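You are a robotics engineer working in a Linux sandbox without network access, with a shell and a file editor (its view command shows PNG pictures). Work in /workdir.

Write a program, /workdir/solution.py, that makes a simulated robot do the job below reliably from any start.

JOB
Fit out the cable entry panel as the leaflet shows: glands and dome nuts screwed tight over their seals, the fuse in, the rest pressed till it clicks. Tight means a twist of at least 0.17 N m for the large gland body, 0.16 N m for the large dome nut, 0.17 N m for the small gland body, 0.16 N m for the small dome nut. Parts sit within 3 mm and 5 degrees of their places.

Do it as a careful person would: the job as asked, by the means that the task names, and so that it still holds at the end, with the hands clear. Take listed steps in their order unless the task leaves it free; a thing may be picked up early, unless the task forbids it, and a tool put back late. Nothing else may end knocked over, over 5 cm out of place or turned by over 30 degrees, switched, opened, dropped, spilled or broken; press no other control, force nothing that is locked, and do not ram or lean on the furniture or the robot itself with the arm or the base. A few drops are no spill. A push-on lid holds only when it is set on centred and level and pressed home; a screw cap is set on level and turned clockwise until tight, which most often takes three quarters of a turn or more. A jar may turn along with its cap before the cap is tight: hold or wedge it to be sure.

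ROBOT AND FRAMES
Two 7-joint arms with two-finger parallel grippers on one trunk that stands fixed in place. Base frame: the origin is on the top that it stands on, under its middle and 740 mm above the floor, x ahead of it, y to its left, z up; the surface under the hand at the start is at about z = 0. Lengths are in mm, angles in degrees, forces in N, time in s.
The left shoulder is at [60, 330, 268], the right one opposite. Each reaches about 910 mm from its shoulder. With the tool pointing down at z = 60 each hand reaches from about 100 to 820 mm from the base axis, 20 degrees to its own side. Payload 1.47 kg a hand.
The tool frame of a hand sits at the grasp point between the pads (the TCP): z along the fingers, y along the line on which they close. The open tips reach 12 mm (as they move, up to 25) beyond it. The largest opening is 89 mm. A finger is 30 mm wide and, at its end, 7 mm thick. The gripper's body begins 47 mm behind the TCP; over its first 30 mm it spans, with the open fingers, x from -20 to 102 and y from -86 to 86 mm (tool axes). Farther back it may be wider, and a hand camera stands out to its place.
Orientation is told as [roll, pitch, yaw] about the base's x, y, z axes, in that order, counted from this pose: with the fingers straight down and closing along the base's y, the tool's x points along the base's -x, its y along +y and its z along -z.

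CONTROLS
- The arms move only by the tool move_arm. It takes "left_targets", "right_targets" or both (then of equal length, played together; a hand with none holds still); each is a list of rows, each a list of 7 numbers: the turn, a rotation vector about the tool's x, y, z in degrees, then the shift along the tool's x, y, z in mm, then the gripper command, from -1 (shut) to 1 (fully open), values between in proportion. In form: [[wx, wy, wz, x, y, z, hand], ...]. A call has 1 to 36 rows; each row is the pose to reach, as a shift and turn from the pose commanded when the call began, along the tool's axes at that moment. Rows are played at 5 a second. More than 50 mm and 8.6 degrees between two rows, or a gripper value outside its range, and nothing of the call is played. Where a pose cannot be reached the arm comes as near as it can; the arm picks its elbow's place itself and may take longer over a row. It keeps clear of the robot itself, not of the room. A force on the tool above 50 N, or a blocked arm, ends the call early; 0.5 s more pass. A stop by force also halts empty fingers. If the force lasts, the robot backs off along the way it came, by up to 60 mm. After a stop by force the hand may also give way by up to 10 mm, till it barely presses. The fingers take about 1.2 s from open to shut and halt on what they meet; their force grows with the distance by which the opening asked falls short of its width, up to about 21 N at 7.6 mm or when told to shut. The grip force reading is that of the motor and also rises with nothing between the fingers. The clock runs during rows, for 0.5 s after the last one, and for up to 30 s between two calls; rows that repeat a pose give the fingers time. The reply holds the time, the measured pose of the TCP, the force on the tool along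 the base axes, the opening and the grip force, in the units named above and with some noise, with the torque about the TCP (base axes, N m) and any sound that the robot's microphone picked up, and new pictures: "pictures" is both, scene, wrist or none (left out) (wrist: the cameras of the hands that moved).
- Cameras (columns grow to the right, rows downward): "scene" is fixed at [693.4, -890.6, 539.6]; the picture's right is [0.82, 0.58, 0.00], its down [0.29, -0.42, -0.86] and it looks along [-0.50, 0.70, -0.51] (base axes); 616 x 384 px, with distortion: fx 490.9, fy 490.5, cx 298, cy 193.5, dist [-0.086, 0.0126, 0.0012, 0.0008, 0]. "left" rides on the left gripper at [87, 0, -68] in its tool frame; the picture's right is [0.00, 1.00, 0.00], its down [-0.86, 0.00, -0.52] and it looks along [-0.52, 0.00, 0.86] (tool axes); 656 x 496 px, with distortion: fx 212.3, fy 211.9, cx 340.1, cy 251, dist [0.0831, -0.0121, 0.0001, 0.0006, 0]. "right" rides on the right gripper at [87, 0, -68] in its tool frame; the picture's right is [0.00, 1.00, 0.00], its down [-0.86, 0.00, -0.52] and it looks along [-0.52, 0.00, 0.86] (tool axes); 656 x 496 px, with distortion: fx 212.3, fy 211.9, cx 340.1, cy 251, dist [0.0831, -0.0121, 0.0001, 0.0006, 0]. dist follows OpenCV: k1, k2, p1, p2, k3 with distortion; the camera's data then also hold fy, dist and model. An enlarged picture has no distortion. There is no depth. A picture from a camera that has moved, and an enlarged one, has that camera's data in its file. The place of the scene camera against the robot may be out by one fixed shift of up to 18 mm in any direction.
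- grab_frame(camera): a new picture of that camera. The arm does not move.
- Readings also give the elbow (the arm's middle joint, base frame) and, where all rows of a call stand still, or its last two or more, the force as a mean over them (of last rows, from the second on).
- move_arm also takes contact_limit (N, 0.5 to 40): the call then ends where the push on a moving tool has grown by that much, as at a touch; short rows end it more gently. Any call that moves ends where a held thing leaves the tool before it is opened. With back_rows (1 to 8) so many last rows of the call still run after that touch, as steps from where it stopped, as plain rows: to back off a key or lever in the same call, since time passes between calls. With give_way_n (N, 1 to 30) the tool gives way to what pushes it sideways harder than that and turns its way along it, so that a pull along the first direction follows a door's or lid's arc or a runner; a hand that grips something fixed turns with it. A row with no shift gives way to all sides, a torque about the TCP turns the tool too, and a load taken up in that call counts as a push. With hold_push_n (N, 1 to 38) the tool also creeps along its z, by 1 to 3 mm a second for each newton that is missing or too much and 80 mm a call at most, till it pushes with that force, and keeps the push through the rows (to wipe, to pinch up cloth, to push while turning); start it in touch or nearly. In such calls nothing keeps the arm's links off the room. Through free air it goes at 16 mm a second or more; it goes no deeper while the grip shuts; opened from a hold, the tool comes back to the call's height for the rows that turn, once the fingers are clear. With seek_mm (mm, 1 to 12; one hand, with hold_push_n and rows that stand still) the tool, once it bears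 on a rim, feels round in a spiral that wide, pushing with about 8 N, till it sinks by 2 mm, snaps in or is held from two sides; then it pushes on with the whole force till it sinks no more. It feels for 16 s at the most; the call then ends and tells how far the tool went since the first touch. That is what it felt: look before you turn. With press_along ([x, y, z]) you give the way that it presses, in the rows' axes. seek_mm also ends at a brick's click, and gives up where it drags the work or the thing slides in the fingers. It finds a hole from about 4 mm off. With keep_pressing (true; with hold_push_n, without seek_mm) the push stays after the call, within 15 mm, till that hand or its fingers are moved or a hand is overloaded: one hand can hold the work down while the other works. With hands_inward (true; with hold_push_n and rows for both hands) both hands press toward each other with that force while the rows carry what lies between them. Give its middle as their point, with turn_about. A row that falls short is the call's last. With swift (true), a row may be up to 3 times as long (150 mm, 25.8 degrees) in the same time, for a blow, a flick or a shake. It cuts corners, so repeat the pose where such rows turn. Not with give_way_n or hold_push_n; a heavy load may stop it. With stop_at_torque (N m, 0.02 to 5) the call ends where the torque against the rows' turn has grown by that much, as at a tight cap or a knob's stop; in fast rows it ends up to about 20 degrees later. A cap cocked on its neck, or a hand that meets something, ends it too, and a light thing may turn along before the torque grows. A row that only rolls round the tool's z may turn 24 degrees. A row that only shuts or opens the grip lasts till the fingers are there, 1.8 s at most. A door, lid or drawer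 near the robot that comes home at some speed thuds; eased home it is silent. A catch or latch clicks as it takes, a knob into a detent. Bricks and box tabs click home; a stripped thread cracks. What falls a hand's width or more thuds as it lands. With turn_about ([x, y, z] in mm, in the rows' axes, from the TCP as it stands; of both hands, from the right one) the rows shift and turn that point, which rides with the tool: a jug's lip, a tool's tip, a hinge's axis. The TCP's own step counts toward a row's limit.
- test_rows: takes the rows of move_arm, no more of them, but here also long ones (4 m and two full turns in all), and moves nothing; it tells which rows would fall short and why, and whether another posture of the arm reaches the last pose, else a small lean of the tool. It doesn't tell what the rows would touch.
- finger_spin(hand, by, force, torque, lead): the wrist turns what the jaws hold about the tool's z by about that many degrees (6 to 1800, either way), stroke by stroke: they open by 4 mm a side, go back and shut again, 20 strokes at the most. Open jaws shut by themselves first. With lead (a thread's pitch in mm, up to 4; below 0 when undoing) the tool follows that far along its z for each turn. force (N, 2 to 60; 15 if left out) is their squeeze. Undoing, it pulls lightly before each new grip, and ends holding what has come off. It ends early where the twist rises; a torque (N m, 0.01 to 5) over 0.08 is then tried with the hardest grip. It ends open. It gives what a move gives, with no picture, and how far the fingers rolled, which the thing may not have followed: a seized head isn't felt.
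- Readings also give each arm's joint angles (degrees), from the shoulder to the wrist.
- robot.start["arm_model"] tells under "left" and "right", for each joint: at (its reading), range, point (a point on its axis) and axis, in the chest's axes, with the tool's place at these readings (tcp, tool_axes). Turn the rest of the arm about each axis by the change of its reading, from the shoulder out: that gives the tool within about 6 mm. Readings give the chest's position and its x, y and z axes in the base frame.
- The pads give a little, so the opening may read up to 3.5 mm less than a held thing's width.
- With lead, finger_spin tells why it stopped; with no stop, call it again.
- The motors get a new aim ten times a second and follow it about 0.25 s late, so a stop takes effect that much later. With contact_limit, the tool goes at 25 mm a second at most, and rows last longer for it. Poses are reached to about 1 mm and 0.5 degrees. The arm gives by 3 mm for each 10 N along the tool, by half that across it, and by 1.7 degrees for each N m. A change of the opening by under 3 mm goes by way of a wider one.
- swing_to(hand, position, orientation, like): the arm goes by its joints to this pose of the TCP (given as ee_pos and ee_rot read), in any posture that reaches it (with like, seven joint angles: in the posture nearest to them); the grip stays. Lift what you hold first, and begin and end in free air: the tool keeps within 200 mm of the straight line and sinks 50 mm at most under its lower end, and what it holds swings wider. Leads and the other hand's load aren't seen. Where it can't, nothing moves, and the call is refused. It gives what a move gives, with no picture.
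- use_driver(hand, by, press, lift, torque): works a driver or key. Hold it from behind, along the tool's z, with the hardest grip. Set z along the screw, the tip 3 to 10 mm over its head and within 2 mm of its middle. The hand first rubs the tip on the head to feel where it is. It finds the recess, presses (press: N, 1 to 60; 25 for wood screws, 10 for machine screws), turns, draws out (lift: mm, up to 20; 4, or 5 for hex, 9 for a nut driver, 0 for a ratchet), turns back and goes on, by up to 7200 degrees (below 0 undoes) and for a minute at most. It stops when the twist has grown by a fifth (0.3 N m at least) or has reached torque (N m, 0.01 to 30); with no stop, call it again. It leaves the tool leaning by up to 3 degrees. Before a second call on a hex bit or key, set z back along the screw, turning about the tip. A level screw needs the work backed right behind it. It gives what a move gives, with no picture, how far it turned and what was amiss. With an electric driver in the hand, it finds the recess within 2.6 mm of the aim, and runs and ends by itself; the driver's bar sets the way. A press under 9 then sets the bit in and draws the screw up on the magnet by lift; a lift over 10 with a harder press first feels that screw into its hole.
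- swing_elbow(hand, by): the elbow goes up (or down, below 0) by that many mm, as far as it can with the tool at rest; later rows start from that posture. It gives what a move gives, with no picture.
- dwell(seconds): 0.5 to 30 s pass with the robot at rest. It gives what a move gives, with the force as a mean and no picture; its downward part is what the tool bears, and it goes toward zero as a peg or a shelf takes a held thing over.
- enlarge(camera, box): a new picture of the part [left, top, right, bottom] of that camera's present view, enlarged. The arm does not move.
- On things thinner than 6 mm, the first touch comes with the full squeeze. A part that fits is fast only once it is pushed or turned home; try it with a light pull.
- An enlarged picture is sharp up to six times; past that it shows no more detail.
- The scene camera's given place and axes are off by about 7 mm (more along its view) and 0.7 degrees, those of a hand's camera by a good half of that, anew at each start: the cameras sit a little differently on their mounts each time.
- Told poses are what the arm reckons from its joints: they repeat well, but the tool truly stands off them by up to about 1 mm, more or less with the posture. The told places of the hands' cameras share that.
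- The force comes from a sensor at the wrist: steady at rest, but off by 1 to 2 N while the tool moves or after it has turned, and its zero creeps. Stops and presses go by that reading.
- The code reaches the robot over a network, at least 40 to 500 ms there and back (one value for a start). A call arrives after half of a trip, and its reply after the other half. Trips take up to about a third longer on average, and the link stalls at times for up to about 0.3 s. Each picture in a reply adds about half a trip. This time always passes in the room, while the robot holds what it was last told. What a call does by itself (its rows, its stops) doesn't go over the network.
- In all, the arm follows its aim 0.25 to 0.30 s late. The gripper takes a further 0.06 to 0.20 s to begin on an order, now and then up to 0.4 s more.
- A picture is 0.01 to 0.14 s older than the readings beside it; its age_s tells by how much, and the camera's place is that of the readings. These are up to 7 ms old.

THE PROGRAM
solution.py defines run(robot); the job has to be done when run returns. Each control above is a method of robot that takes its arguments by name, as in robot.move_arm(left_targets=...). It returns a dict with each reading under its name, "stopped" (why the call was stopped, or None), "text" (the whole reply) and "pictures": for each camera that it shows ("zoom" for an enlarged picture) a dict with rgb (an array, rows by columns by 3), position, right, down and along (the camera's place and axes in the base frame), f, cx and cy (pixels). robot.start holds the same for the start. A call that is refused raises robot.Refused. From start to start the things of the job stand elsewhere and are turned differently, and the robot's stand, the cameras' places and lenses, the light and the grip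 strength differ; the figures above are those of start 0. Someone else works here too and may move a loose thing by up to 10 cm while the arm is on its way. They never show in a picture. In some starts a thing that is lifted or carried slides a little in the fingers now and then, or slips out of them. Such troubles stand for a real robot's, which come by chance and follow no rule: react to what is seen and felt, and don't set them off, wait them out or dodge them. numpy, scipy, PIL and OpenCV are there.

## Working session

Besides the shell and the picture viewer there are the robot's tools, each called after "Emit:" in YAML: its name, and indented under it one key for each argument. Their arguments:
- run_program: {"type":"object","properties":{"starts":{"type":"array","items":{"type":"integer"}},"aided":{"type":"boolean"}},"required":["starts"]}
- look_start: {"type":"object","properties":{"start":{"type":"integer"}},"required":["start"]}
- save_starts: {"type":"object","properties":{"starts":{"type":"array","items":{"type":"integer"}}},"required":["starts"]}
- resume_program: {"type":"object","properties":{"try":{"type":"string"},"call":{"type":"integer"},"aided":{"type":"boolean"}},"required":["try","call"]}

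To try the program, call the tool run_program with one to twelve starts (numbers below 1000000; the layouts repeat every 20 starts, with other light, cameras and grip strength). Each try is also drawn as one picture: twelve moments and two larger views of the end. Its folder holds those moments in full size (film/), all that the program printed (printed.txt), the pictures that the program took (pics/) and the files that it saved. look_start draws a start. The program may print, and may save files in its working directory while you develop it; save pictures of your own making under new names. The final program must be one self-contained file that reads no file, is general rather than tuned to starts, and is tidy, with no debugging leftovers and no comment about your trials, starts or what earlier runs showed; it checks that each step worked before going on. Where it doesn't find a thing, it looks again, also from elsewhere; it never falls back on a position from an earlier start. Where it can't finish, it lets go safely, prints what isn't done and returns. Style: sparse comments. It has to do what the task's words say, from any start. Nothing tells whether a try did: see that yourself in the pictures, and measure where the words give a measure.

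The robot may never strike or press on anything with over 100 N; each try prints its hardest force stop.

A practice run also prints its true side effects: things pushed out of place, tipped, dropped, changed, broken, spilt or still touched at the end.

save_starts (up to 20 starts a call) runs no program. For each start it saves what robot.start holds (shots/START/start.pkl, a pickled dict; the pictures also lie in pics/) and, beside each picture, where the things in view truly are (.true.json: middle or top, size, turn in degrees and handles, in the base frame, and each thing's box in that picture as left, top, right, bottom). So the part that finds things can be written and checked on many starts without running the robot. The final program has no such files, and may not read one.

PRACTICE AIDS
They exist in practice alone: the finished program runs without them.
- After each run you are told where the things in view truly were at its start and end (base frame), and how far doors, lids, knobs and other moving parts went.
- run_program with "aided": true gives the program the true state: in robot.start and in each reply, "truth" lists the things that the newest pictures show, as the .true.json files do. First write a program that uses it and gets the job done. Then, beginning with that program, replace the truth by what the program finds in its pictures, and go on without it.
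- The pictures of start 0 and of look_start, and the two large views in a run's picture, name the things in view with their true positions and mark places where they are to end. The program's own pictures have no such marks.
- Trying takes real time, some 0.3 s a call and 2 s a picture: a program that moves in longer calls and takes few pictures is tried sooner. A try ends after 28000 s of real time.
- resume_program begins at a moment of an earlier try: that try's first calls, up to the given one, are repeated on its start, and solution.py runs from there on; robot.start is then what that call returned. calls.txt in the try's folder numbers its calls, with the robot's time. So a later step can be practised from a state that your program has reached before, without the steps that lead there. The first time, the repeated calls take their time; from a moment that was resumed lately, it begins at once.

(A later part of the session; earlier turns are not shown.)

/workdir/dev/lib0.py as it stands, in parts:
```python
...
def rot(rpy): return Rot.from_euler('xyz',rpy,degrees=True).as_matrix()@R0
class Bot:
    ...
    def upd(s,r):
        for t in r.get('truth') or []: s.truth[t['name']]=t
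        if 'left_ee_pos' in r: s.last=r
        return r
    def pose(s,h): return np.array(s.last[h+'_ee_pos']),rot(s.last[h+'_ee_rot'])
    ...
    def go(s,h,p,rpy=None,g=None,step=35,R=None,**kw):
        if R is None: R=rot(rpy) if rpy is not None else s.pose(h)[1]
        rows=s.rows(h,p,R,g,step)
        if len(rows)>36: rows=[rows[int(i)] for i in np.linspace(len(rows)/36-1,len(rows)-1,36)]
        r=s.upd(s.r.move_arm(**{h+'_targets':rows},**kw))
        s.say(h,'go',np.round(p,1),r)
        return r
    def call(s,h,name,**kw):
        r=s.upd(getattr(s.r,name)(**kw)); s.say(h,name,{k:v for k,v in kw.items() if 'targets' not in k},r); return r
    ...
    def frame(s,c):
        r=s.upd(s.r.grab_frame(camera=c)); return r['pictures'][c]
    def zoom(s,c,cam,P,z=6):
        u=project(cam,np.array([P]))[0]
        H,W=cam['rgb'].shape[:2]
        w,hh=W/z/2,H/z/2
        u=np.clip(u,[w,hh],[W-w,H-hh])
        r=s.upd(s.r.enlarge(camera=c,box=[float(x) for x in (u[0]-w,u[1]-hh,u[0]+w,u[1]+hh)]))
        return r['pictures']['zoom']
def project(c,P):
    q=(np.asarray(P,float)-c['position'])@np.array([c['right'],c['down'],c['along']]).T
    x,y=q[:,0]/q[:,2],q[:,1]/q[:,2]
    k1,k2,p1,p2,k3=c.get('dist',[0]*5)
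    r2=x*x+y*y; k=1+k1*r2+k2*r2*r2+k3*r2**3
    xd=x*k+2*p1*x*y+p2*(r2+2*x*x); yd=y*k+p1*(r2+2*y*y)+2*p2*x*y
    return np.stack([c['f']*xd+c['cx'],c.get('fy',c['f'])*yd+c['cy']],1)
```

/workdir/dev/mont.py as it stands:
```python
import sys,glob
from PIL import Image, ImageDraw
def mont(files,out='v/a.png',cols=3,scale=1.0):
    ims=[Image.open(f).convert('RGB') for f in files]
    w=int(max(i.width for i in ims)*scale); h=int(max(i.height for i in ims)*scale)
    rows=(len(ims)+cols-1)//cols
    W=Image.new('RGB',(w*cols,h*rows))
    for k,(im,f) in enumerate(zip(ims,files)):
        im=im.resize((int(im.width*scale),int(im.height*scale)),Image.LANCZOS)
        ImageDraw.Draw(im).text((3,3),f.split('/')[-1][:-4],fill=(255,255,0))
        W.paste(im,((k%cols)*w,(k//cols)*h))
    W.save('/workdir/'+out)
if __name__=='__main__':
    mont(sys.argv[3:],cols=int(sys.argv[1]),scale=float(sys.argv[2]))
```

View /workdir/v/a.png

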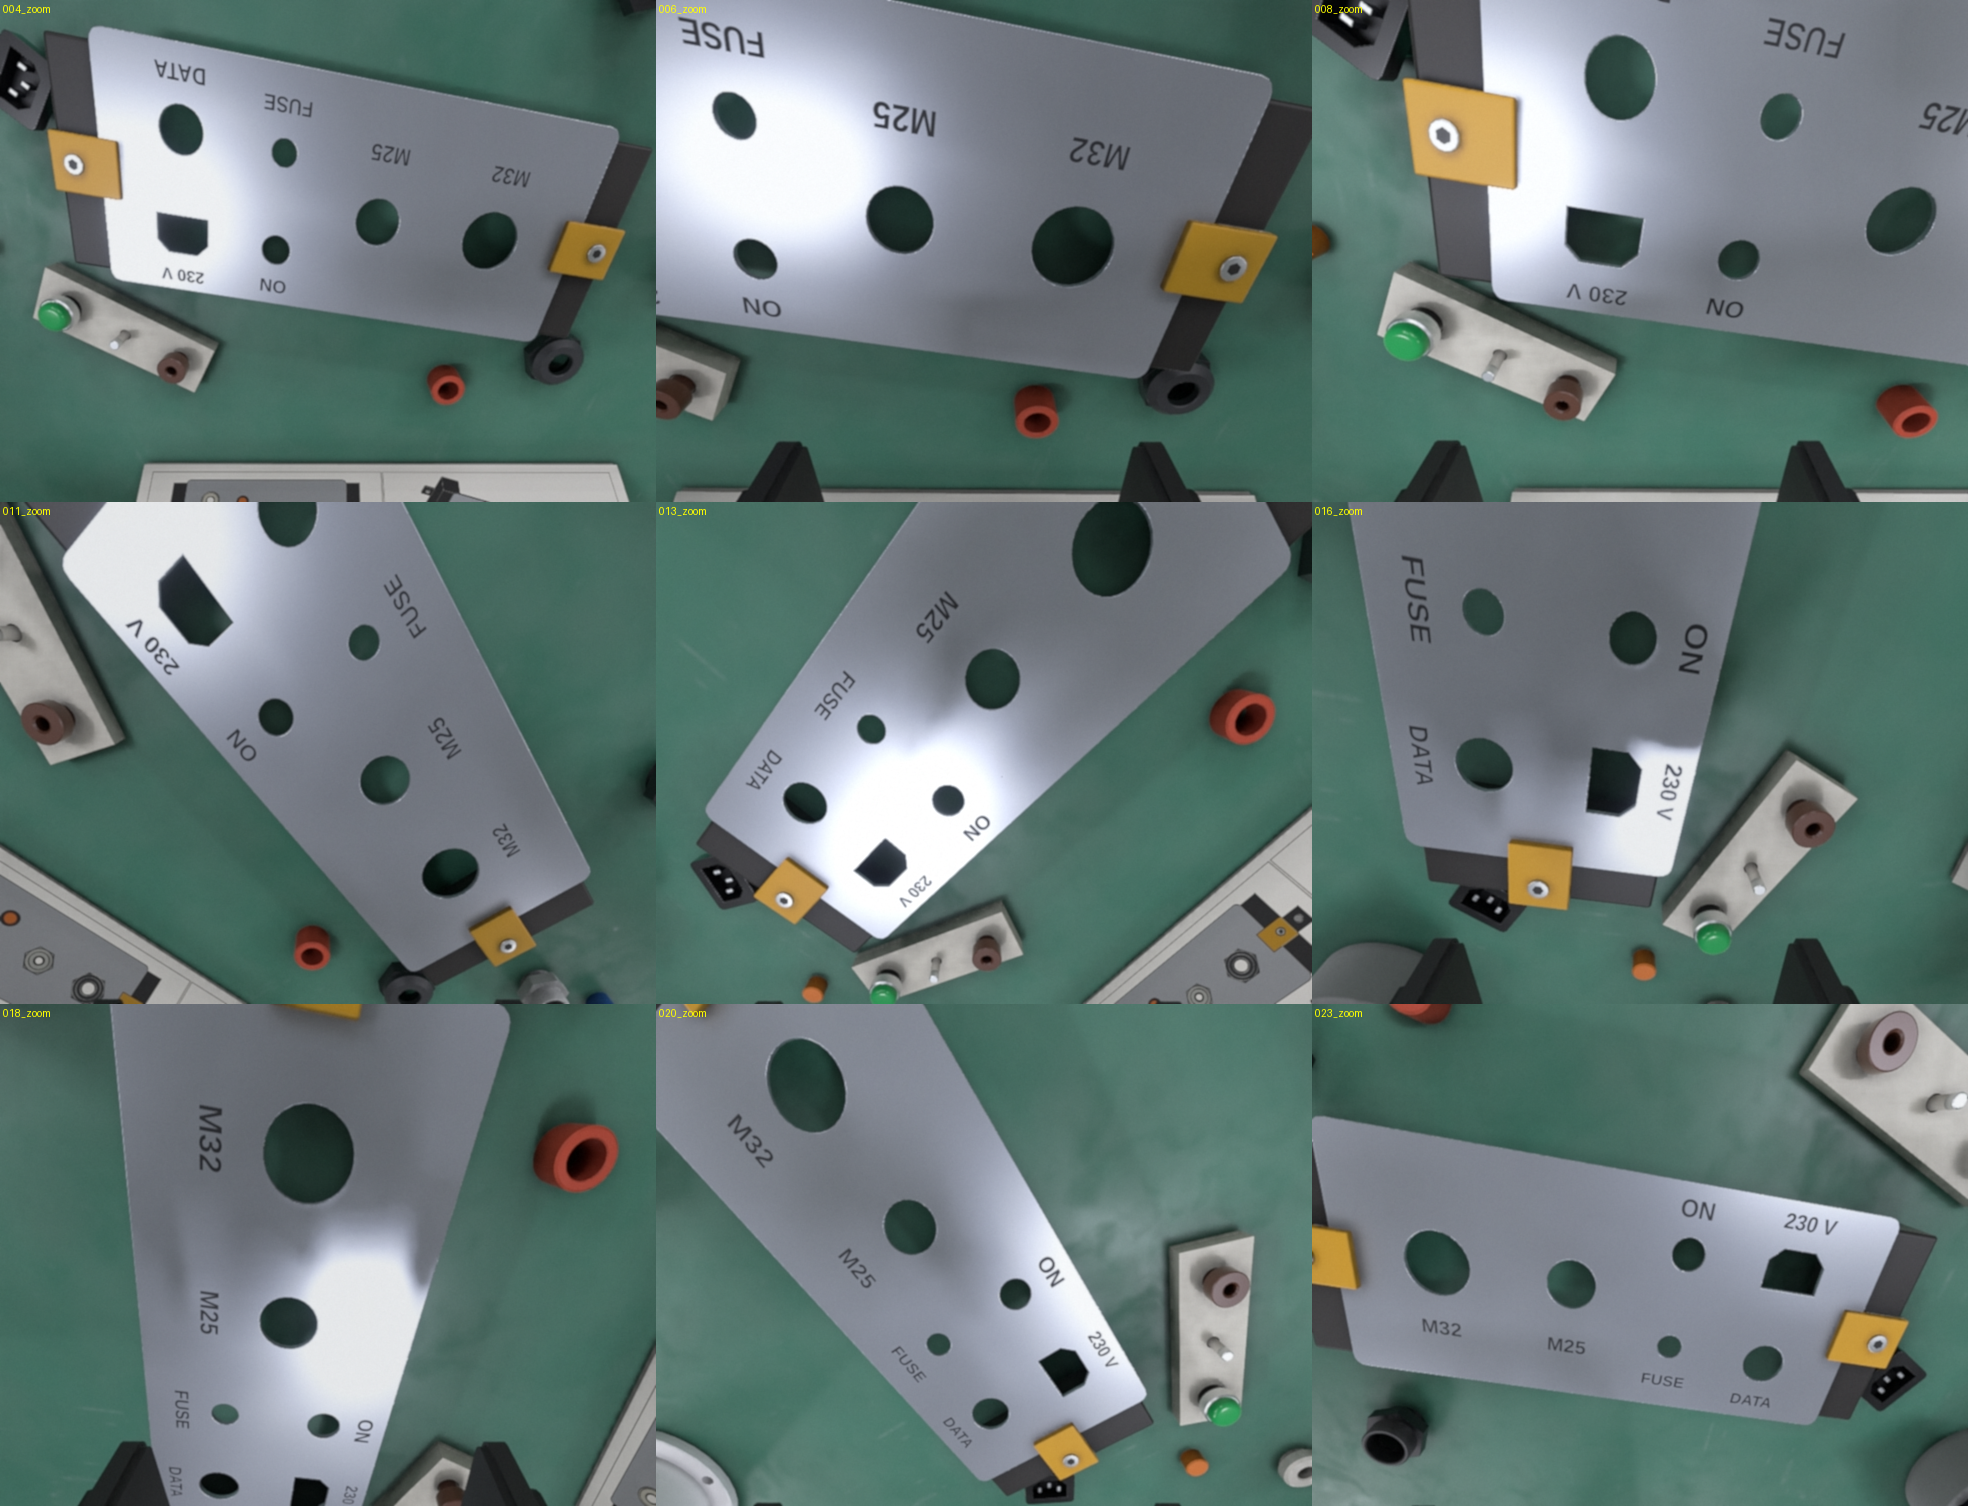

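```bash
cd /workdir; cat > dev/fitpanel.py <<'E'
import sys; sys.path.insert(0,'/workdir/dev')
from lib0 import *
import cv2
V=pickle.load(open('/workdir/runs/004_start10/views.pkl','rb'))
def ortho(c,o,ang,z,w=400,h=200,res=0.33):
    a=np.radians(ang); ex=np.array([np.cos(a),np.sin(a),0]); ey=np.array([-np.sin(a),np.cos(a),0])
    X,Y=np.meshgrid(np.arange(-w/2,w/2,res),np.arange(h/2,-h/2,-res))
    P=np.array([o[0],o[1],z])+X[...,None]*ex+Y[...,None]*ey
    u=project(c,P.reshape(-1,3)).reshape(*X.shape,2).astype(np.float32)
    return cv2.remap(c['rgb'],u[...,0],u[...,1],cv2.INTER_CUBIC)
if __name__=='__main__':
    ims=[ortho(V[i][2],[310,110],-135,43) for i in (0,8)]
    for im in ims:
        for x in range(0,400,20): cv2.line(im,(int(x/.33),0),(int(x/.33),8),(255,255,0)); cv2.putText(im,str(x-200),(int(x/.33),20),0,0.4,(255,255,0))
        for y in range(0,200,20): cv2.line(im,(0,int(y/.33)),(8,int(y/.33)),(255,255,0)); cv2.putText(im,str(100-y),(10,int(y/.33)),0,0.4,(255,255,0))
    Image.fromarray(np.vstack(ims)).save('/workdir/v/a.png')
    for v in V[:3]:
        p,R=v[0]; c=v[2]
        print(R.T@(c['position']-p), R.T@c['right'],R.T@c['along'],c['f'],c['cx'],c['cy'],c['rgb'].shape,v[1]['f'],v[1]['fy'],v[1]['cx'],v[1]['cy'])
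E
python3 dev/fitpanel.py
```

```text
[ 86.15187307   0.9817719  -67.19807208] [-0.0025903   1.00002034 -0.0017637 ] [-5.21206605e-01  1.22893101e-04  8.53487364e-01] 443.4 330.3 413.5 (502, 656, 3) 212.3 211.9 340.1 251.0
[ 86.37985473   0.5774987  -67.5532915 ] [-8.77410981e-04  1.00000520e+00 -7.89138885e-04] [-5.20048020e-01  2.03107236e-04  8.54113450e-01] 402.0 328.0 346.4 (502, 656, 3) 212.3 211.9 340.1 251.0
[ 86.38662639   0.798768   -67.80473988] [-1.59842120e-03  1.00003093e+00  6.11173888e-04] [-0.51631488 -0.00124941  0.8564254 ] 401.8 330.6 345.3 (502, 656, 3) 212.3 211.9 340.1 251.0
```

View /workdir/v/a.png

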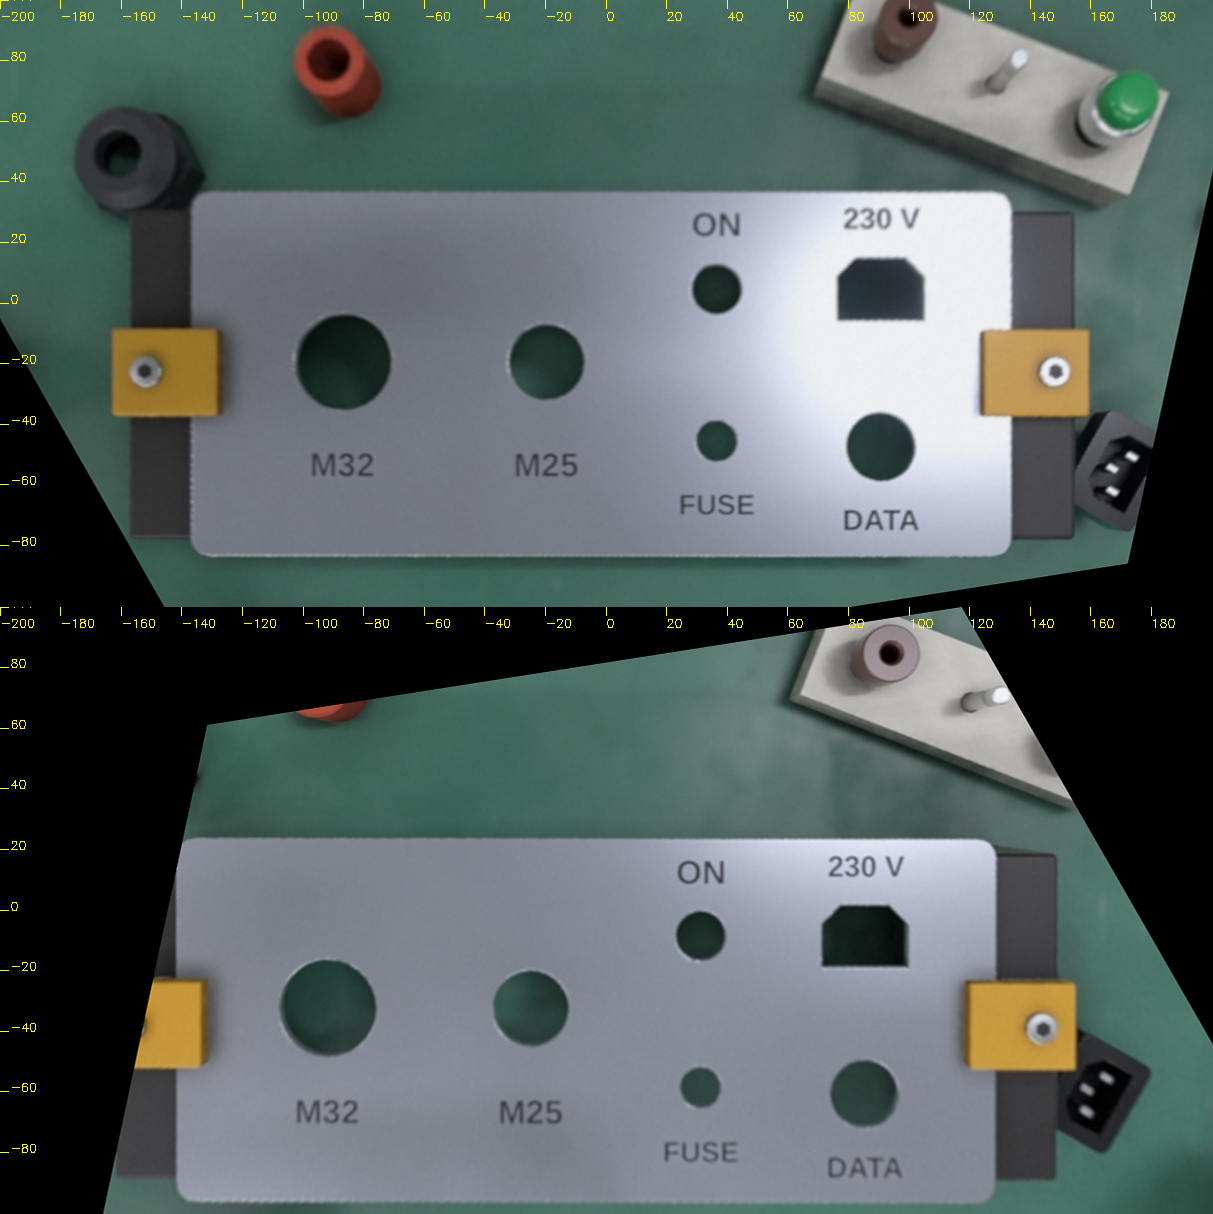

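```bash
cd /workdir; cat > dev/fitpanel2.py <<'E'
import sys; sys.path.insert(0,'/workdir/dev')
from fitpanel import *
from scipy.optimize import least_squares
from scipy.ndimage import map_coordinates
st=pickle.load(open('/workdir/shots/10/start.pkl','rb'))
c=st['pictures']['left']; R=rot(st['left_ee_rot']); print('nominal',R.T@(c['position']-st['left_ee_pos']),R.T@c['along'],R.T@c['right'])
def corr(c,e):
    A=np.array([c['right'],c['down'],c['along']]).T
    d=dict(c); d['position']=c['position']+A@e[:3]; B=A@Rot.from_rotvec(np.radians(e[3:6])).as_matrix()
    d['right'],d['down'],d['along']=B.T; d['f']=c['f']*(1+e[6]); return d
g0=np.array([-85,4,16, -18,4,12.5, 38,28,8, 38,-22,6.5, 92,-24,11, 92,28,14,10,5.5,135,60.])
def model(g):
    P=[];N=[];I=[]
    for k in range(5):
        x,y,r=g[3*k:3*k+3]; a=np.linspace(0,2*np.pi,40,endpoint=False); n=np.stack([np.cos(a),np.sin(a)],1)
        P.append([x,y]+r*n); N.append(n); I+=[k]*40
    x,y,a,b,ch=g[15:20]
    def seg(p,q,n,k):
        p,q=np.array(p),np.array(q); t=np.linspace(.15,.85,n)[:,None]; d=(q-p)/np.linalg.norm(q-p)
        P.append(p+t*(q-p)); N.append(np.tile([d[1],-d[0]],(n,1))); I.extend([k]*n)
    pts=[(x-a,y-b),(x+a,y-b),(x+a,y+b-ch),(x+a-ch,y+b),(x-a+ch,y+b),(x-a,y+b-ch)]
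    for i,n in enumerate([10,6,3,6,3,6]): seg(pts[i],pts[(i+1)%6],n,5)
    L,W=g[20:22]
    seg((L,-W),(-L,-W),40,6); seg((-L,W),(L,W),40,6)
    for s in(1,-1):
        seg((s*L,s*W),(s*L,s*20),8,6); seg((s*L,-s*20),(s*L,-s*W),8,6)
    return np.vstack(P),np.vstack(N),np.array(I)
def world(P,q):
    a=np.radians(q[2]); M=np.array([[np.cos(a),-np.sin(a)],[np.sin(a),np.cos(a)]])
    return np.c_[P@M.T+q[:2],np.full(len(P),q[3])]
def unproj(c,u,z):
    d=np.c_[(u[:,0]-c['cx'])/c['f'],(u[:,1]-c['cy'])/c['f'],np.ones(len(u))]@np.array([c['right'],c['down'],c['along']])
    return c['position']+d*((z-c['position'][2])/d[:,2])[:,None]
def meas(c,q,g,rng):
    P,N,I=model(g); s=np.arange(-rng,rng+.01,.1)
    Q=world((P[:,None]+s[None,:,None]*N[:,None]).reshape(-1,2),q); u=project(c,Q)
    G=cv2.GaussianBlur(np.sqrt(c['rgb'].astype(np.float32)[...,[0,2]].mean(2)),(0,0),.7)
    v=map_coordinates(G,[u[:,1],u[:,0]],order=1,cval=np.nan).reshape(len(P),-1)
    d=np.gradient(v,axis=1); d=cv2.GaussianBlur(np.nan_to_num(d),(9,1),0); ok=~np.isnan(v).any(1)
    j=d.argmax(1); ok&=(d.max(1)>0.08)&(j>0)&(j<len(s)-1)
    return ok,u.reshape(len(P),-1,2)[np.arange(len(P)),j]
q0=np.array([310,110,-135,43.]); q0[:2]=world(np.array([[-4,-30.]]),q0)[0,:2]
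e=np.zeros(7); q=q0.copy(); g=g0.copy()
Ms=[]
for v in V:
    c=v[2]; best=None
    G=np.sqrt(c['rgb'].astype(np.float32)[...,[0,2]].mean(2)); P,N,I=model(g)
    for dx in np.arange(-14,14.1,1):
        for dy in np.arange(-14,14.1,1):
            qq=q0+[dx,dy,0,0]; a=project(c,world(P+1.5*N,qq)); b=project(c,world(P-1.5*N,qq))
            sc=np.nansum(map_coordinates(G,a.T[::-1],order=0,cval=np.nan)-map_coordinates(G,b.T[::-1],order=0,cval=np.nan))
            if best is None or sc>best[0]: best=(sc,qq)
    Ms.append(meas(c,best[1],g,2.5))
def res(x,split=False):
    e,q,g=x[:7],x[7:11],x[11:]; P,N,I=model(g); W=world(P,q); Nw=world(N,[0,0,q[2],0]); out=[]
    for v,(ok,u) in zip(V,Ms):
        X=unproj(corr(v[2],e),u[ok],q[3]); out.append(((X-W[ok])*Nw[ok]).sum(1))
    if split: return out
    return np.concatenate(out+[[e[6]*FW]])
for FW in (1e4,1e4,1e4,1):
    x=least_squares(res,np.r_[e,q,g],loss='soft_l1',f_scale=.2,x_scale='jac').x; e,q,g=x[:7],x[7:11],x[11:]
    print(np.round(e,4),np.round(q,2),[(round(np.median(abs(r)),2),len(r)) for r in res(x,True)]); print(np.round(g,2))
    Ms=[meas(corr(v[2],e),q,g,1.5) for v in V]
E
python3 dev/fitpanel2.py
```

```text
nominal [ 85.69829868   0.93158747 -67.60172889] [-0.51739624 -0.00110955  0.85570324] [-1.64532852e-03  1.00000079e+00  3.54670789e-04]
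[  4.1368   1.8746 -15.8194  -0.1597  -0.0356  -0.094   -0.    ] [ 292.04  133.82 -135.01   58.03] [(np.float64(0.2), 346), (np.float64(0.13), 227), (np.float64(0.12), 241), (np.float64(0.3), 311), (np.float64(0.17), 314), (np.float64(0.1), 208), (np.float64(0.19), 299), (np.float64(0.15), 326), (np.float64(0.24), 341)]
[-84.95   3.88  15.58 -18.09   3.97  12.28  37.97  28.05   7.97  37.91
 -21.99   6.57  91.91 -24.02  10.92  92.1   28.07  14.     9.95   5.97
 135.38  60.19]
[  4.1717   2.5093 -16.7934  -0.1473  -0.0457  -0.0985  -0.    ] [ 292.03  133.82 -135.01   59.19] [(np.float64(0.19), 346), (np.float64(0.13), 228), (np.float64(0.1), 240), (np.float64(0.3), 302), (np.float64(0.19), 316), (np.float64(0.1), 207), (np.float64(0.18), 297), (np.float64(0.13), 315), (np.float64(0.23), 342)]
[-85.01   3.87  15.6  -18.08   3.99  12.29  37.96  28.07   7.97  37.92
 -21.98   6.58  91.92 -24.01  10.93  92.13  28.09  14.06   9.94   5.96
 135.35  60.18]
[  4.1742   2.678  -17.074   -0.1485  -0.047   -0.0979  -0.    ] [ 292.04  133.82 -135.01   59.53] [(np.float64(0.18), 346), (np.float64(0.11), 228), (np.float64(0.11), 240), (np.float64(0.29), 302), (np.float64(0.19), 316), (np.float64(0.1), 207), (np.float64(0.19), 297), (np.float64(0.12), 315), (np.float64(0.21), 341)]
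[-85.     3.86  15.6  -18.07   3.98  12.28  37.96  28.06   7.97  37.92
 -21.99   6.58  91.93 -24.02  10.93  92.14  28.08  14.07   9.94   5.96
 135.36  60.18]
[ 4.16440e+00  3.22810e+00 -1.77809e+01 -1.56000e-01 -4.38000e-02
 -1.02000e-01 -1.40000e-03] [ 292.04  133.83 -135.01   60.63] [(np.float64(0.2), 346), (np.float64(0.12), 228), (np.float64(0.11), 240), (np.float64(0.29), 302), (np.float64(0.19), 316), (np.float64(0.09), 207), (np.float64(0.19), 297), (np.float64(0.14), 315), (np.float64(0.21), 341)]
[-85.01   3.87  15.61 -18.07   3.99  12.28  37.97  28.06   7.97  37.93
 -21.98   6.58  91.95 -24.02  10.93  92.15  28.08  14.06   9.93   5.95
 135.39  60.18]
```

```bash
cd /workdir
cat >> dev/lib0.py <<'E'
def tip(o): return 12+np.sqrt(55**2-(35.465-(88.8-o)/2)**2)-42.04
def gcmd(o): return float(np.clip(o/44.4-1,-1,1))
PANEL={10:(292.04,133.82,-135.01)}
HOLES={'M32':(-85,4),'M25':(-18,4),'ON':(38,28),'FUSE':(38,-22),'DATA':(92,-24),'IN':(92,28)}
def onpanel(q,xy,z):
    a=np.radians(q[2]); return np.array([q[0]+xy[0]*np.cos(a)-xy[1]*np.sin(a),q[1]+xy[0]*np.sin(a)+xy[1]*np.cos(a),z])
E
cat dev/lib0.py > solution.py; cat >> solution.py <<'E'
def run(robot):
    b=Bot(robot); T=dict(b.truth); q=PANEL[10]; h='left'; sc=robot.start['pictures']['scene']
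    b.go('right',[330,-330,330],[0,0,0],pictures='none')
    N=dict(pictures='none')
    for xy,z in [(np.array([350,400.]),0),(onpanel(q,(-50,0),0)[:2],42)]:
        b.go(h,[*xy,120],[0,0,-117],g=-1,**N)
        b.go(h,[*xy,z+33],[0,0,-117],g=-1,**N)
        b.go(h,[*xy,z+15],[0,0,-117],step=1,contact_limit=3,**N)
        b.call(h,'dwell',seconds=.5)
        b.go(h,[*xy,120],[0,0,-117],g=-1,**N)
    t=T['large gland body']; xy=t['centre'][:2]; Y=[0,0,t['yaw']]
    b.go(h,[*xy,120],Y,g=gcmd(52),**N)
    b.go(h,[*xy,34],Y,**N)
    b.go(h,[*xy,34],Y,g=-1,**N)
    b.zoom('scene',sc,[*xy,20])
    r=b.go(h,[*xy,110],Y,pictures='wrist')
    p,R=b.pose(h); b.zoom(h,r['pictures'][h],p+R[:,2]*18,3.5)
    H=onpanel(q,HOLES['M32'],0)[:2]
    b.go(h,[*H,110],Y,**N)
    r=b.go(h,[*H,82],Y,pictures='wrist')
    p,R=b.pose(h); b.zoom(h,r['pictures'][h],p+R[:,2]*30,3.5)
    b.go(h,[*H,60],Y,step=2,contact_limit=4,**N)
    b.zoom('scene',sc,[*H,55])
    print(b.truth['large gland body'])
    b.call(h,'move_arm',left_targets=[[0,0,0,0,0,0,-1]]*5,hold_push_n=8,**N)
    b.zoom('scene',sc,[*H,55])
    print(b.truth['large gland body'])
    for i in range(3):
        r=b.call(h,'finger_spin',hand=h,by=900,lead=1.5,torque=0.25,force=20)
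        b.zoom('scene',sc,[*H,55])
        print(b.truth['large gland body'])
E
```

```text
(no output)
```

Emit:
run_program:
  starts: [10]
  aided: true

```text
start 10: the program ran to its end; ended at 142 s after 30 calls; force stops 0; side effects: none; picture: runs/005_start10/film.png
truly, at the start (base frame, mm): red gland seal middle [442.0, 122.0, 11.0], turned -152.0 degrees; blue gland seal middle [474.0, 359.0, 11.0], turned -150.0 degrees; fuse middle [268.0, -44.0, 20.0], turned -156.0 degrees; large gland body middle [293.0, 322.0, 16.0], turned -117.0 degrees; large dome nut middle [473.0, 199.0, 11.0], turned -79.0 degrees; small gland body middle [461.0, 302.0, 16.0], turned -128.0 degrees; small dome nut middle [575.0, 349.0, 11.0], turned -87.0 degrees; mains inlet middle [141.0, 28.0, 14.0], turned -74.0 degrees; green indicator middle [231.0, -60.0, 22.0], turned -156.0 degrees; white grommet middle [182.0, -159.0, 9.0], turned -104.0 degrees; fuse holder middle [304.0, -28.0, 20.0], turned -156.0 degrees; fuse cap middle [170.0, -80.0, 7.0], turned -158.0 degrees; leaflet middle [561.0, -20.0, 133.0], turned -126.0 degrees; parts block middle [268.0, -44.0, 8.0], turned -156.0 degrees
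truly, at the end (base frame, mm): red gland seal middle [442.0, 122.0, 11.0], turned -152.0 degrees; blue gland seal middle [474.0, 359.0, 11.0], turned -150.0 degrees; fuse middle [268.0, -44.0, 20.0], turned -156.0 degrees; large gland body middle [354.0, 190.0, 53.0], turned 65.0 degrees; large dome nut middle [473.0, 199.0, 11.0], turned -79.0 degrees; small gland body middle [461.0, 302.0, 16.0], turned -128.0 degrees; small dome nut middle [575.0, 349.0, 11.0], turned -87.0 degrees; mains inlet middle [141.0, 28.0, 14.0], turned -74.0 degrees; green indicator middle [231.0, -60.0, 22.0], turned -156.0 degrees; white grommet middle [182.0, -159.0, 9.0], turned -104.0 degrees; fuse holder middle [304.0, -28.0, 20.0], turned -156.0 degrees; fuse cap middle [170.0, -80.0, 7.0], turned -158.0 degrees; parts block middle [268.0, -44.0, 8.0], turned -156.0 degrees; leaflet middle [561.0, -20.0, 133.0], turned -126.0 degrees
.01] o 37.2 27.7 q7 77.4 None ["left joints allow a turn about the tool's z of: [270.0, -130.0]"]
go [355.  191.1  60. ] -> t 33.8 [354.2, 191.7, 75.5] [0.1, -0.1, -116.7] F [-0.1, 0.1, 0.2] M [0.03, 0.04, 0.0] o 37.2 28.0 q7 78.3 stopped in row 5 (left hand): the force on the tool changed by as much as was asked; the commanded pose now lies on the row's line, as far along as the tool got ["left joints allow a turn about the tool's z of: [260.0, -130.0]", "stopped in row 5 (left hand): the force on the tool changed by as much as was asked; the commanded pose now lies on the row's line, as far along as the tool got"]
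{'name': 'large gland body', 'centre': [354.0, 190.0, 58.0], 'size': [43.0, 37.0, 31.0], 'yaw': -117.0, 'tilt': 0, 'foot_top_z': [42.0, 73.0]}
move_arm {'hold_push_n': 8, 'pictures': 'none'} -> t 35.6 [354.3, 191.6, 75.5] [0.0, -0.1, -116.7] F [-5.5, 3.4, 7.7] M [-0.01, 0.09, 0.0] o 37.2 27.9 q7 78.4 None ["left joints allow a turn about the tool's z of: [260.0, -130.0]"]
{'name': 'large gland body', 'centre': [354.0, 190.0, 58.0], 'size': [43.0, 37.0, 31.0], 'yaw': -117.0, 'tilt': 0, 'foot_top_z': [42.0, 73.0]}
finger_spin {'hand': 'left', 'by': 900, 'lead': 1.5, 'torque': 0.25, 'force': 20} -> t 90.1 [353.9, 191.2, 72.0] [-0.2, 1.1, 63.2] F [0.2, 0.2, -0.2] M [-0.04, 0.04, -0.01] o 56.8 0.1 q7 -94.0 None ['fingers rolled: 900.0', 'strokes: 6']
{'name': 'large gland body', 'centre': [354.0, 190.0, 54.0], 'size': [43.0, 37.0, 31.0], 'yaw': 63.0, 'tilt': 0, 'foot_top_z': [39.0, 70.0]}
finger_spin {'hand': 'left', 'by': 900, 'lead': 1.5, 'torque': 0.25, 'force': 20} -> t 128.7 [354.3, 191.5, 69.9] [1.3, 0.5, 126.7] F [0.1, -0.5, -0.4] M [0.08, 0.03, -0.01] o 56.8 0.0 q7 -32.8 the twist at the wrist rose to the torque asked for ['fingers rolled: 343.0', 'strokes: 4', 'stopped: the twist at the wrist rose to the torque asked for']
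{'name': 'large gland body', 'centre': [354.0, 190.0, 53.0], 'size': [43.0, 37.0, 31.0], 'yaw': 66.0, 'tilt': 0, 'foot_top_z': [37.0, 68.0]}
finger_spin {'hand': 'left', 'by': 900, 'lead': 1.5, 'torque': 0.25, 'force': 20} -> t 141.8 [354.3, 191.4, 69.9] [1.2, 0.6, 124.9] F [0.2, -0.2, 0.0] M [0.02, 0.04, -0.01] o 55.6 0.0 q7 -34.3 the twist at the wrist rose to the torque asked for ['fingers rolled: 1.0', 'strokes: 2', 'stopped: the twist at the wrist rose to the torque asked for']
{'name': 'large gland body', 'centre': [354.0, 190.0, 53.0], 'size': [43.0, 37.0, 31.0], 'yaw': 65.0, 'tilt': 0, 'foot_top_z': [37.0, 68.0]}
```

```bash
cd /workdir; cut -c1-170 runs/005_start10/printed.txt | head -18; python3 dev/mont.py 3 0.9 $(ls runs/005_start10/pics/*_zoom.png | head -6)
```

```text
go [ 330 -330  330] -> t 3.4 [330.6, -330.4, 329.5] [0.0, 0.0, 0.1] F [0.2, 0.0, 0.4] M [0.01, 0.01, -0.01] o 88.8 0.0 q7 -170.9 None ["right joints allow a turn about th
go [350. 400. 120.] -> t 7.1 [350.1, 400.2, 119.6] [0.0, -0.1, -117.2] F [-0.2, 0.2, 0.7] M [0.0, -0.04, 0.01] o 0.0 21.8 q7 44.4 None ["left joints allow a turn about th
go [350. 400.  33.] -> t 8.3 [349.7, 399.0, 33.4] [0.0, -0.1, -117.1] F [-0.2, -0.2, 0.2] M [0.05, -0.02, 0.03] o 0.0 22.5 q7 46.7 None ["left joints allow a turn about t
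go [350. 400.  15.] -> t 11.2 [350.5, 400.0, 23.9] [0.0, 0.0, -117.1] F [-0.2, 0.1, 0.9] M [-0.04, 0.01, 0.0] o 0.0 22.8 q7 47.3 stopped in row 11 (left hand): the force 
dwell {'seconds': 0.5} -> t 12.4 [350.5, 400.0, 23.9] [0.0, 0.0, -117.1] F [-0.3, 0.2, 0.9] M [-0.03, 0.01, 0.0] o 0.0 22.2 q7 47.3 None []
go [350. 400. 120.] -> t 13.6 [348.9, 399.7, 119.7] [0.3, 0.2, -116.7] F [-0.1, 0.0, 0.0] M [0.01, -0.02, -0.01] o 0.0 22.7 q7 44.9 None ["left joints allow a turn about 
go [327.4 169.2 120. ] -> t 16.5 [328.9, 169.5, 120.0] [-0.2, 0.0, -117.0] F [-0.2, 0.0, 0.2] M [-0.01, -0.03, 0.0] o 0.0 22.6 q7 78.4 None ["left joints allow a turn abo
go [327.4 169.2  75. ] -> t 17.6 [326.6, 170.0, 75.4] [-0.4, 0.0, -117.0] F [-0.3, 0.2, -0.2] M [-0.03, -0.06, 0.01] o 0.0 22.2 q7 80.4 None ["left joints allow a turn ab
go [327.4 169.2  57. ] -> t 19.9 [327.9, 169.3, 69.1] [-0.3, 0.0, -117.0] F [-0.1, 0.0, 0.6] M [0.01, 0.03, -0.01] o 0.0 22.4 q7 81.0 stopped in row 9 (left hand): the fo
dwell {'seconds': 0.5} -> t 21.0 [328.0, 169.3, 69.2] [-0.2, 0.0, -117.0] F [0.0, -0.1, 0.3] M [0.0, 0.01, 0.0] o 0.0 22.1 q7 81.0 None []
go [327.4 169.2 120. ] -> t 22.9 [326.4, 168.9, 119.7] [0.3, -0.1, -117.0] F [0.4, -0.3, 0.0] M [0.03, 0.07, -0.01] o 0.0 22.1 q7 78.1 None ["left joints allow a turn abo
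go [293. 322. 120.] -> t 24.7 [292.3, 321.9, 119.6] [0.2, 0.2, -117.1] F [0.1, -0.1, 0.1] M [0.02, 0.02, 0.0] o 51.9 0.0 q7 55.0 None ["left joints allow a turn about the
go [293. 322.  34.] -> t 25.9 [292.7, 321.5, 34.3] [-0.4, -0.1, -117.1] F [0.1, -0.1, 0.0] M [0.01, 0.0, 0.01] o 51.9 0.1 q7 55.0 None ["left joints allow a turn about th
go [293. 322.  34.] -> t 27.3 [293.4, 322.2, 33.6] [0.3, 0.0, -116.8] F [0.1, -0.3, 0.2] M [0.04, 0.02, 0.0] o 37.2 27.7 q7 54.6 None ["left joints allow a turn about the
go [293. 322. 110.] -> t 29.0 [292.9, 322.3, 110.1] [-0.2, 0.0, -116.9] F [0.3, -0.1, -0.1] M [0.0, 0.02, 0.0] o 37.2 27.1 q7 55.0 None ["left joints allow a turn about t
go [355.  191.1 110. ] -> t 31.0 [355.4, 190.7, 110.1] [0.0, -0.1, -117.2] F [0.2, 0.1, -0.3] M [-0.03, 0.03, 0.01] o 37.2 27.5 q7 75.9 None ["left joints allow a turn ab
go [355.  191.1  82. ] -> t 31.9 [354.6, 191.5, 82.4] [0.0, -0.1, -117.2] F [0.0, -0.1, -0.1] M [0.01, -0.01, 0.01] o 37.2 27.7 q7 77.4 None ["left joints allow a turn ab
go [355.  191.1  60. ] -> t 33.8 [354.2, 191.7, 75.5] [0.1, -0.1, -116.7] F [-0.1, 0.1, 0.2] M [0.03, 0.04, 0.0] o 37.2 28.0 q7 78.3 stopped in row 5 (left hand): the for
```

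View /workdir/v/a.png

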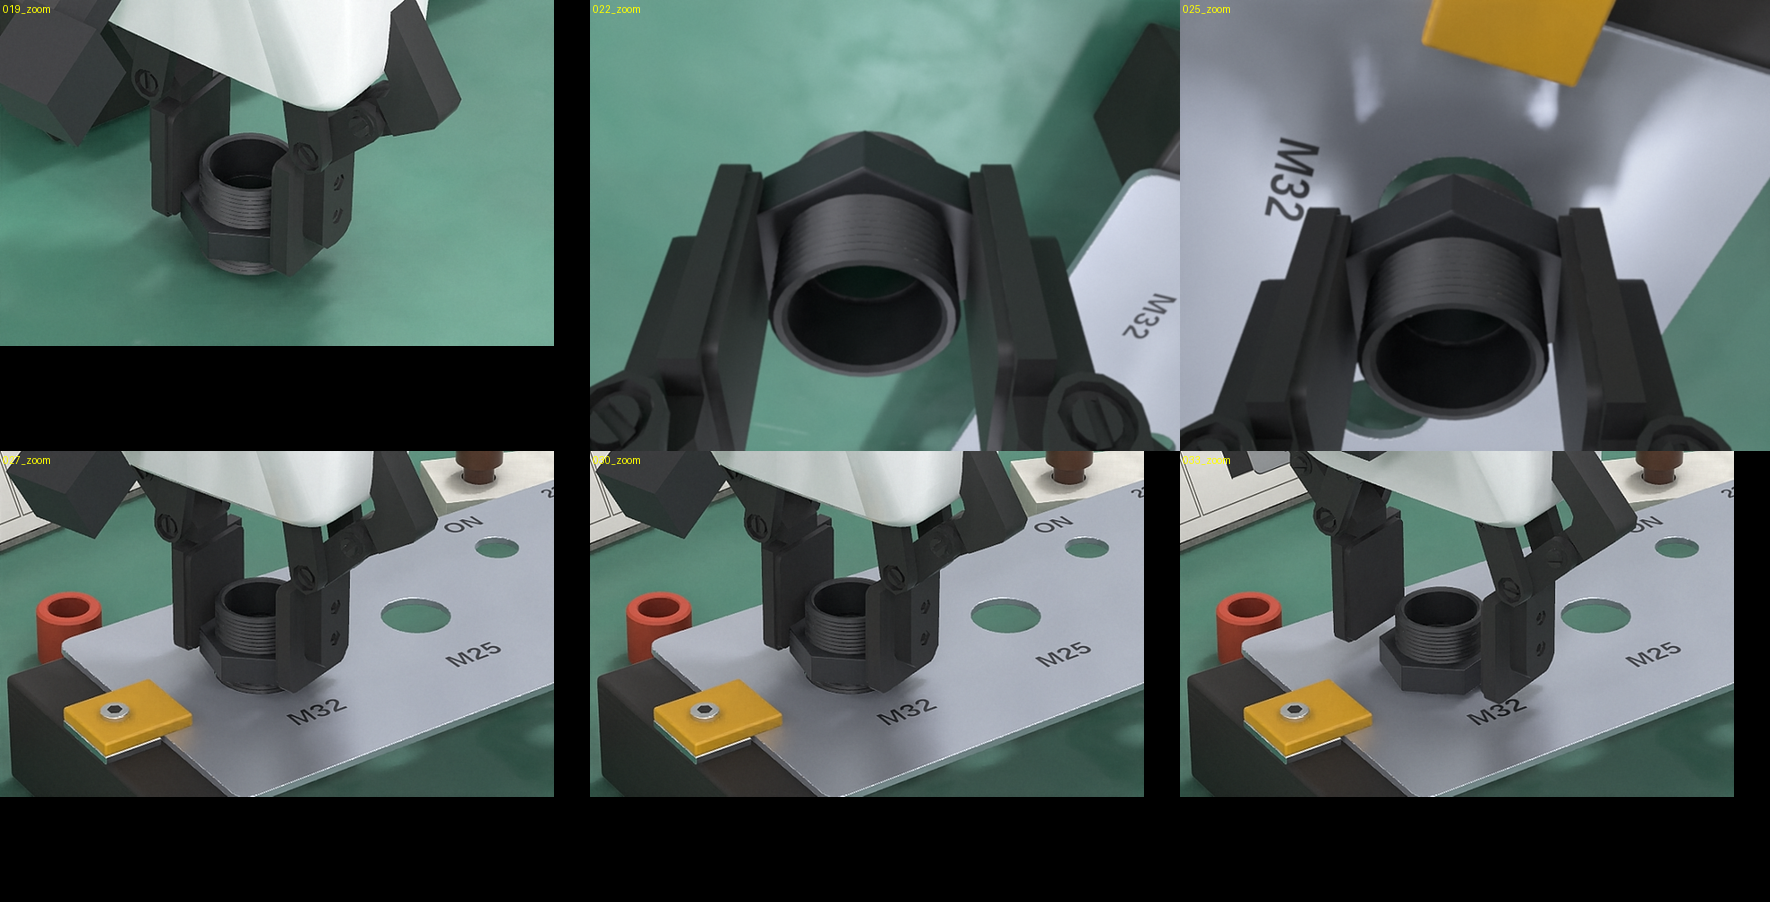

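```bash
cd /workdir
cat dev/lib0.py > solution.py; cat >> solution.py <<'E'
def run(robot):
    b=Bot(robot); h='left'; N=dict(pictures='none')
    b.go(h,[350,250,120],[0,0,-117],**N)
    def rel(d,n=1,hold=0,w=(0,0,0)):
        p0,Ra=b.pose(h); t0=time.time()
        rows=[[*(np.array(w)*k/n).tolist(),*(np.array(d)*k/n).tolist(),1] for k in range(1,n+1)]; rows+=[rows[-1]]*hold
        r=b.upd(robot.move_arm(left_targets=rows,**N)); p,R=b.pose(h)
        print(d,w,n,hold,np.round(Ra.T@(p-p0),2),np.round(Rot.from_matrix(Ra.T@R).as_rotvec(degrees=True),2),r['t'],round(time.time()-t0,2))
    for i in range(4): rel([0,0,0])
    for d in [.3,.3,.3,.3,-.3,-.3,-.3,-.3,1,1,-1,-1]: rel([d,0,0])
    for d in [.3,.3,.3,.3,-.3,-.3,-.3,-.3,1,1,-1,-1]: rel([0,d,0])
    for d in [.3,.3,-.3,-.3]: rel([0,0,0],w=[d,0,0])
    for d in [40,-40,40,-40]:
        rel([0,0,d],2); rel([0,0,0]); rel([0,0,0])
    for d in [40,-40]:
        rel([d,0,0],2); rel([0,0,0]); rel([0,0,0])
    for i in range(5):
        t0=time.time(); c=b.frame(h); print(c['position'],c['along'],time.time()-t0)
    t0=time.time(); r=robot.enlarge(camera=h,box=[200,100,400,250]); print(r.keys(),time.time()-t0)
    t0=time.time(); r=robot.dwell(seconds=10); print(time.time()-t0)
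E
```

```text
(no output)
```

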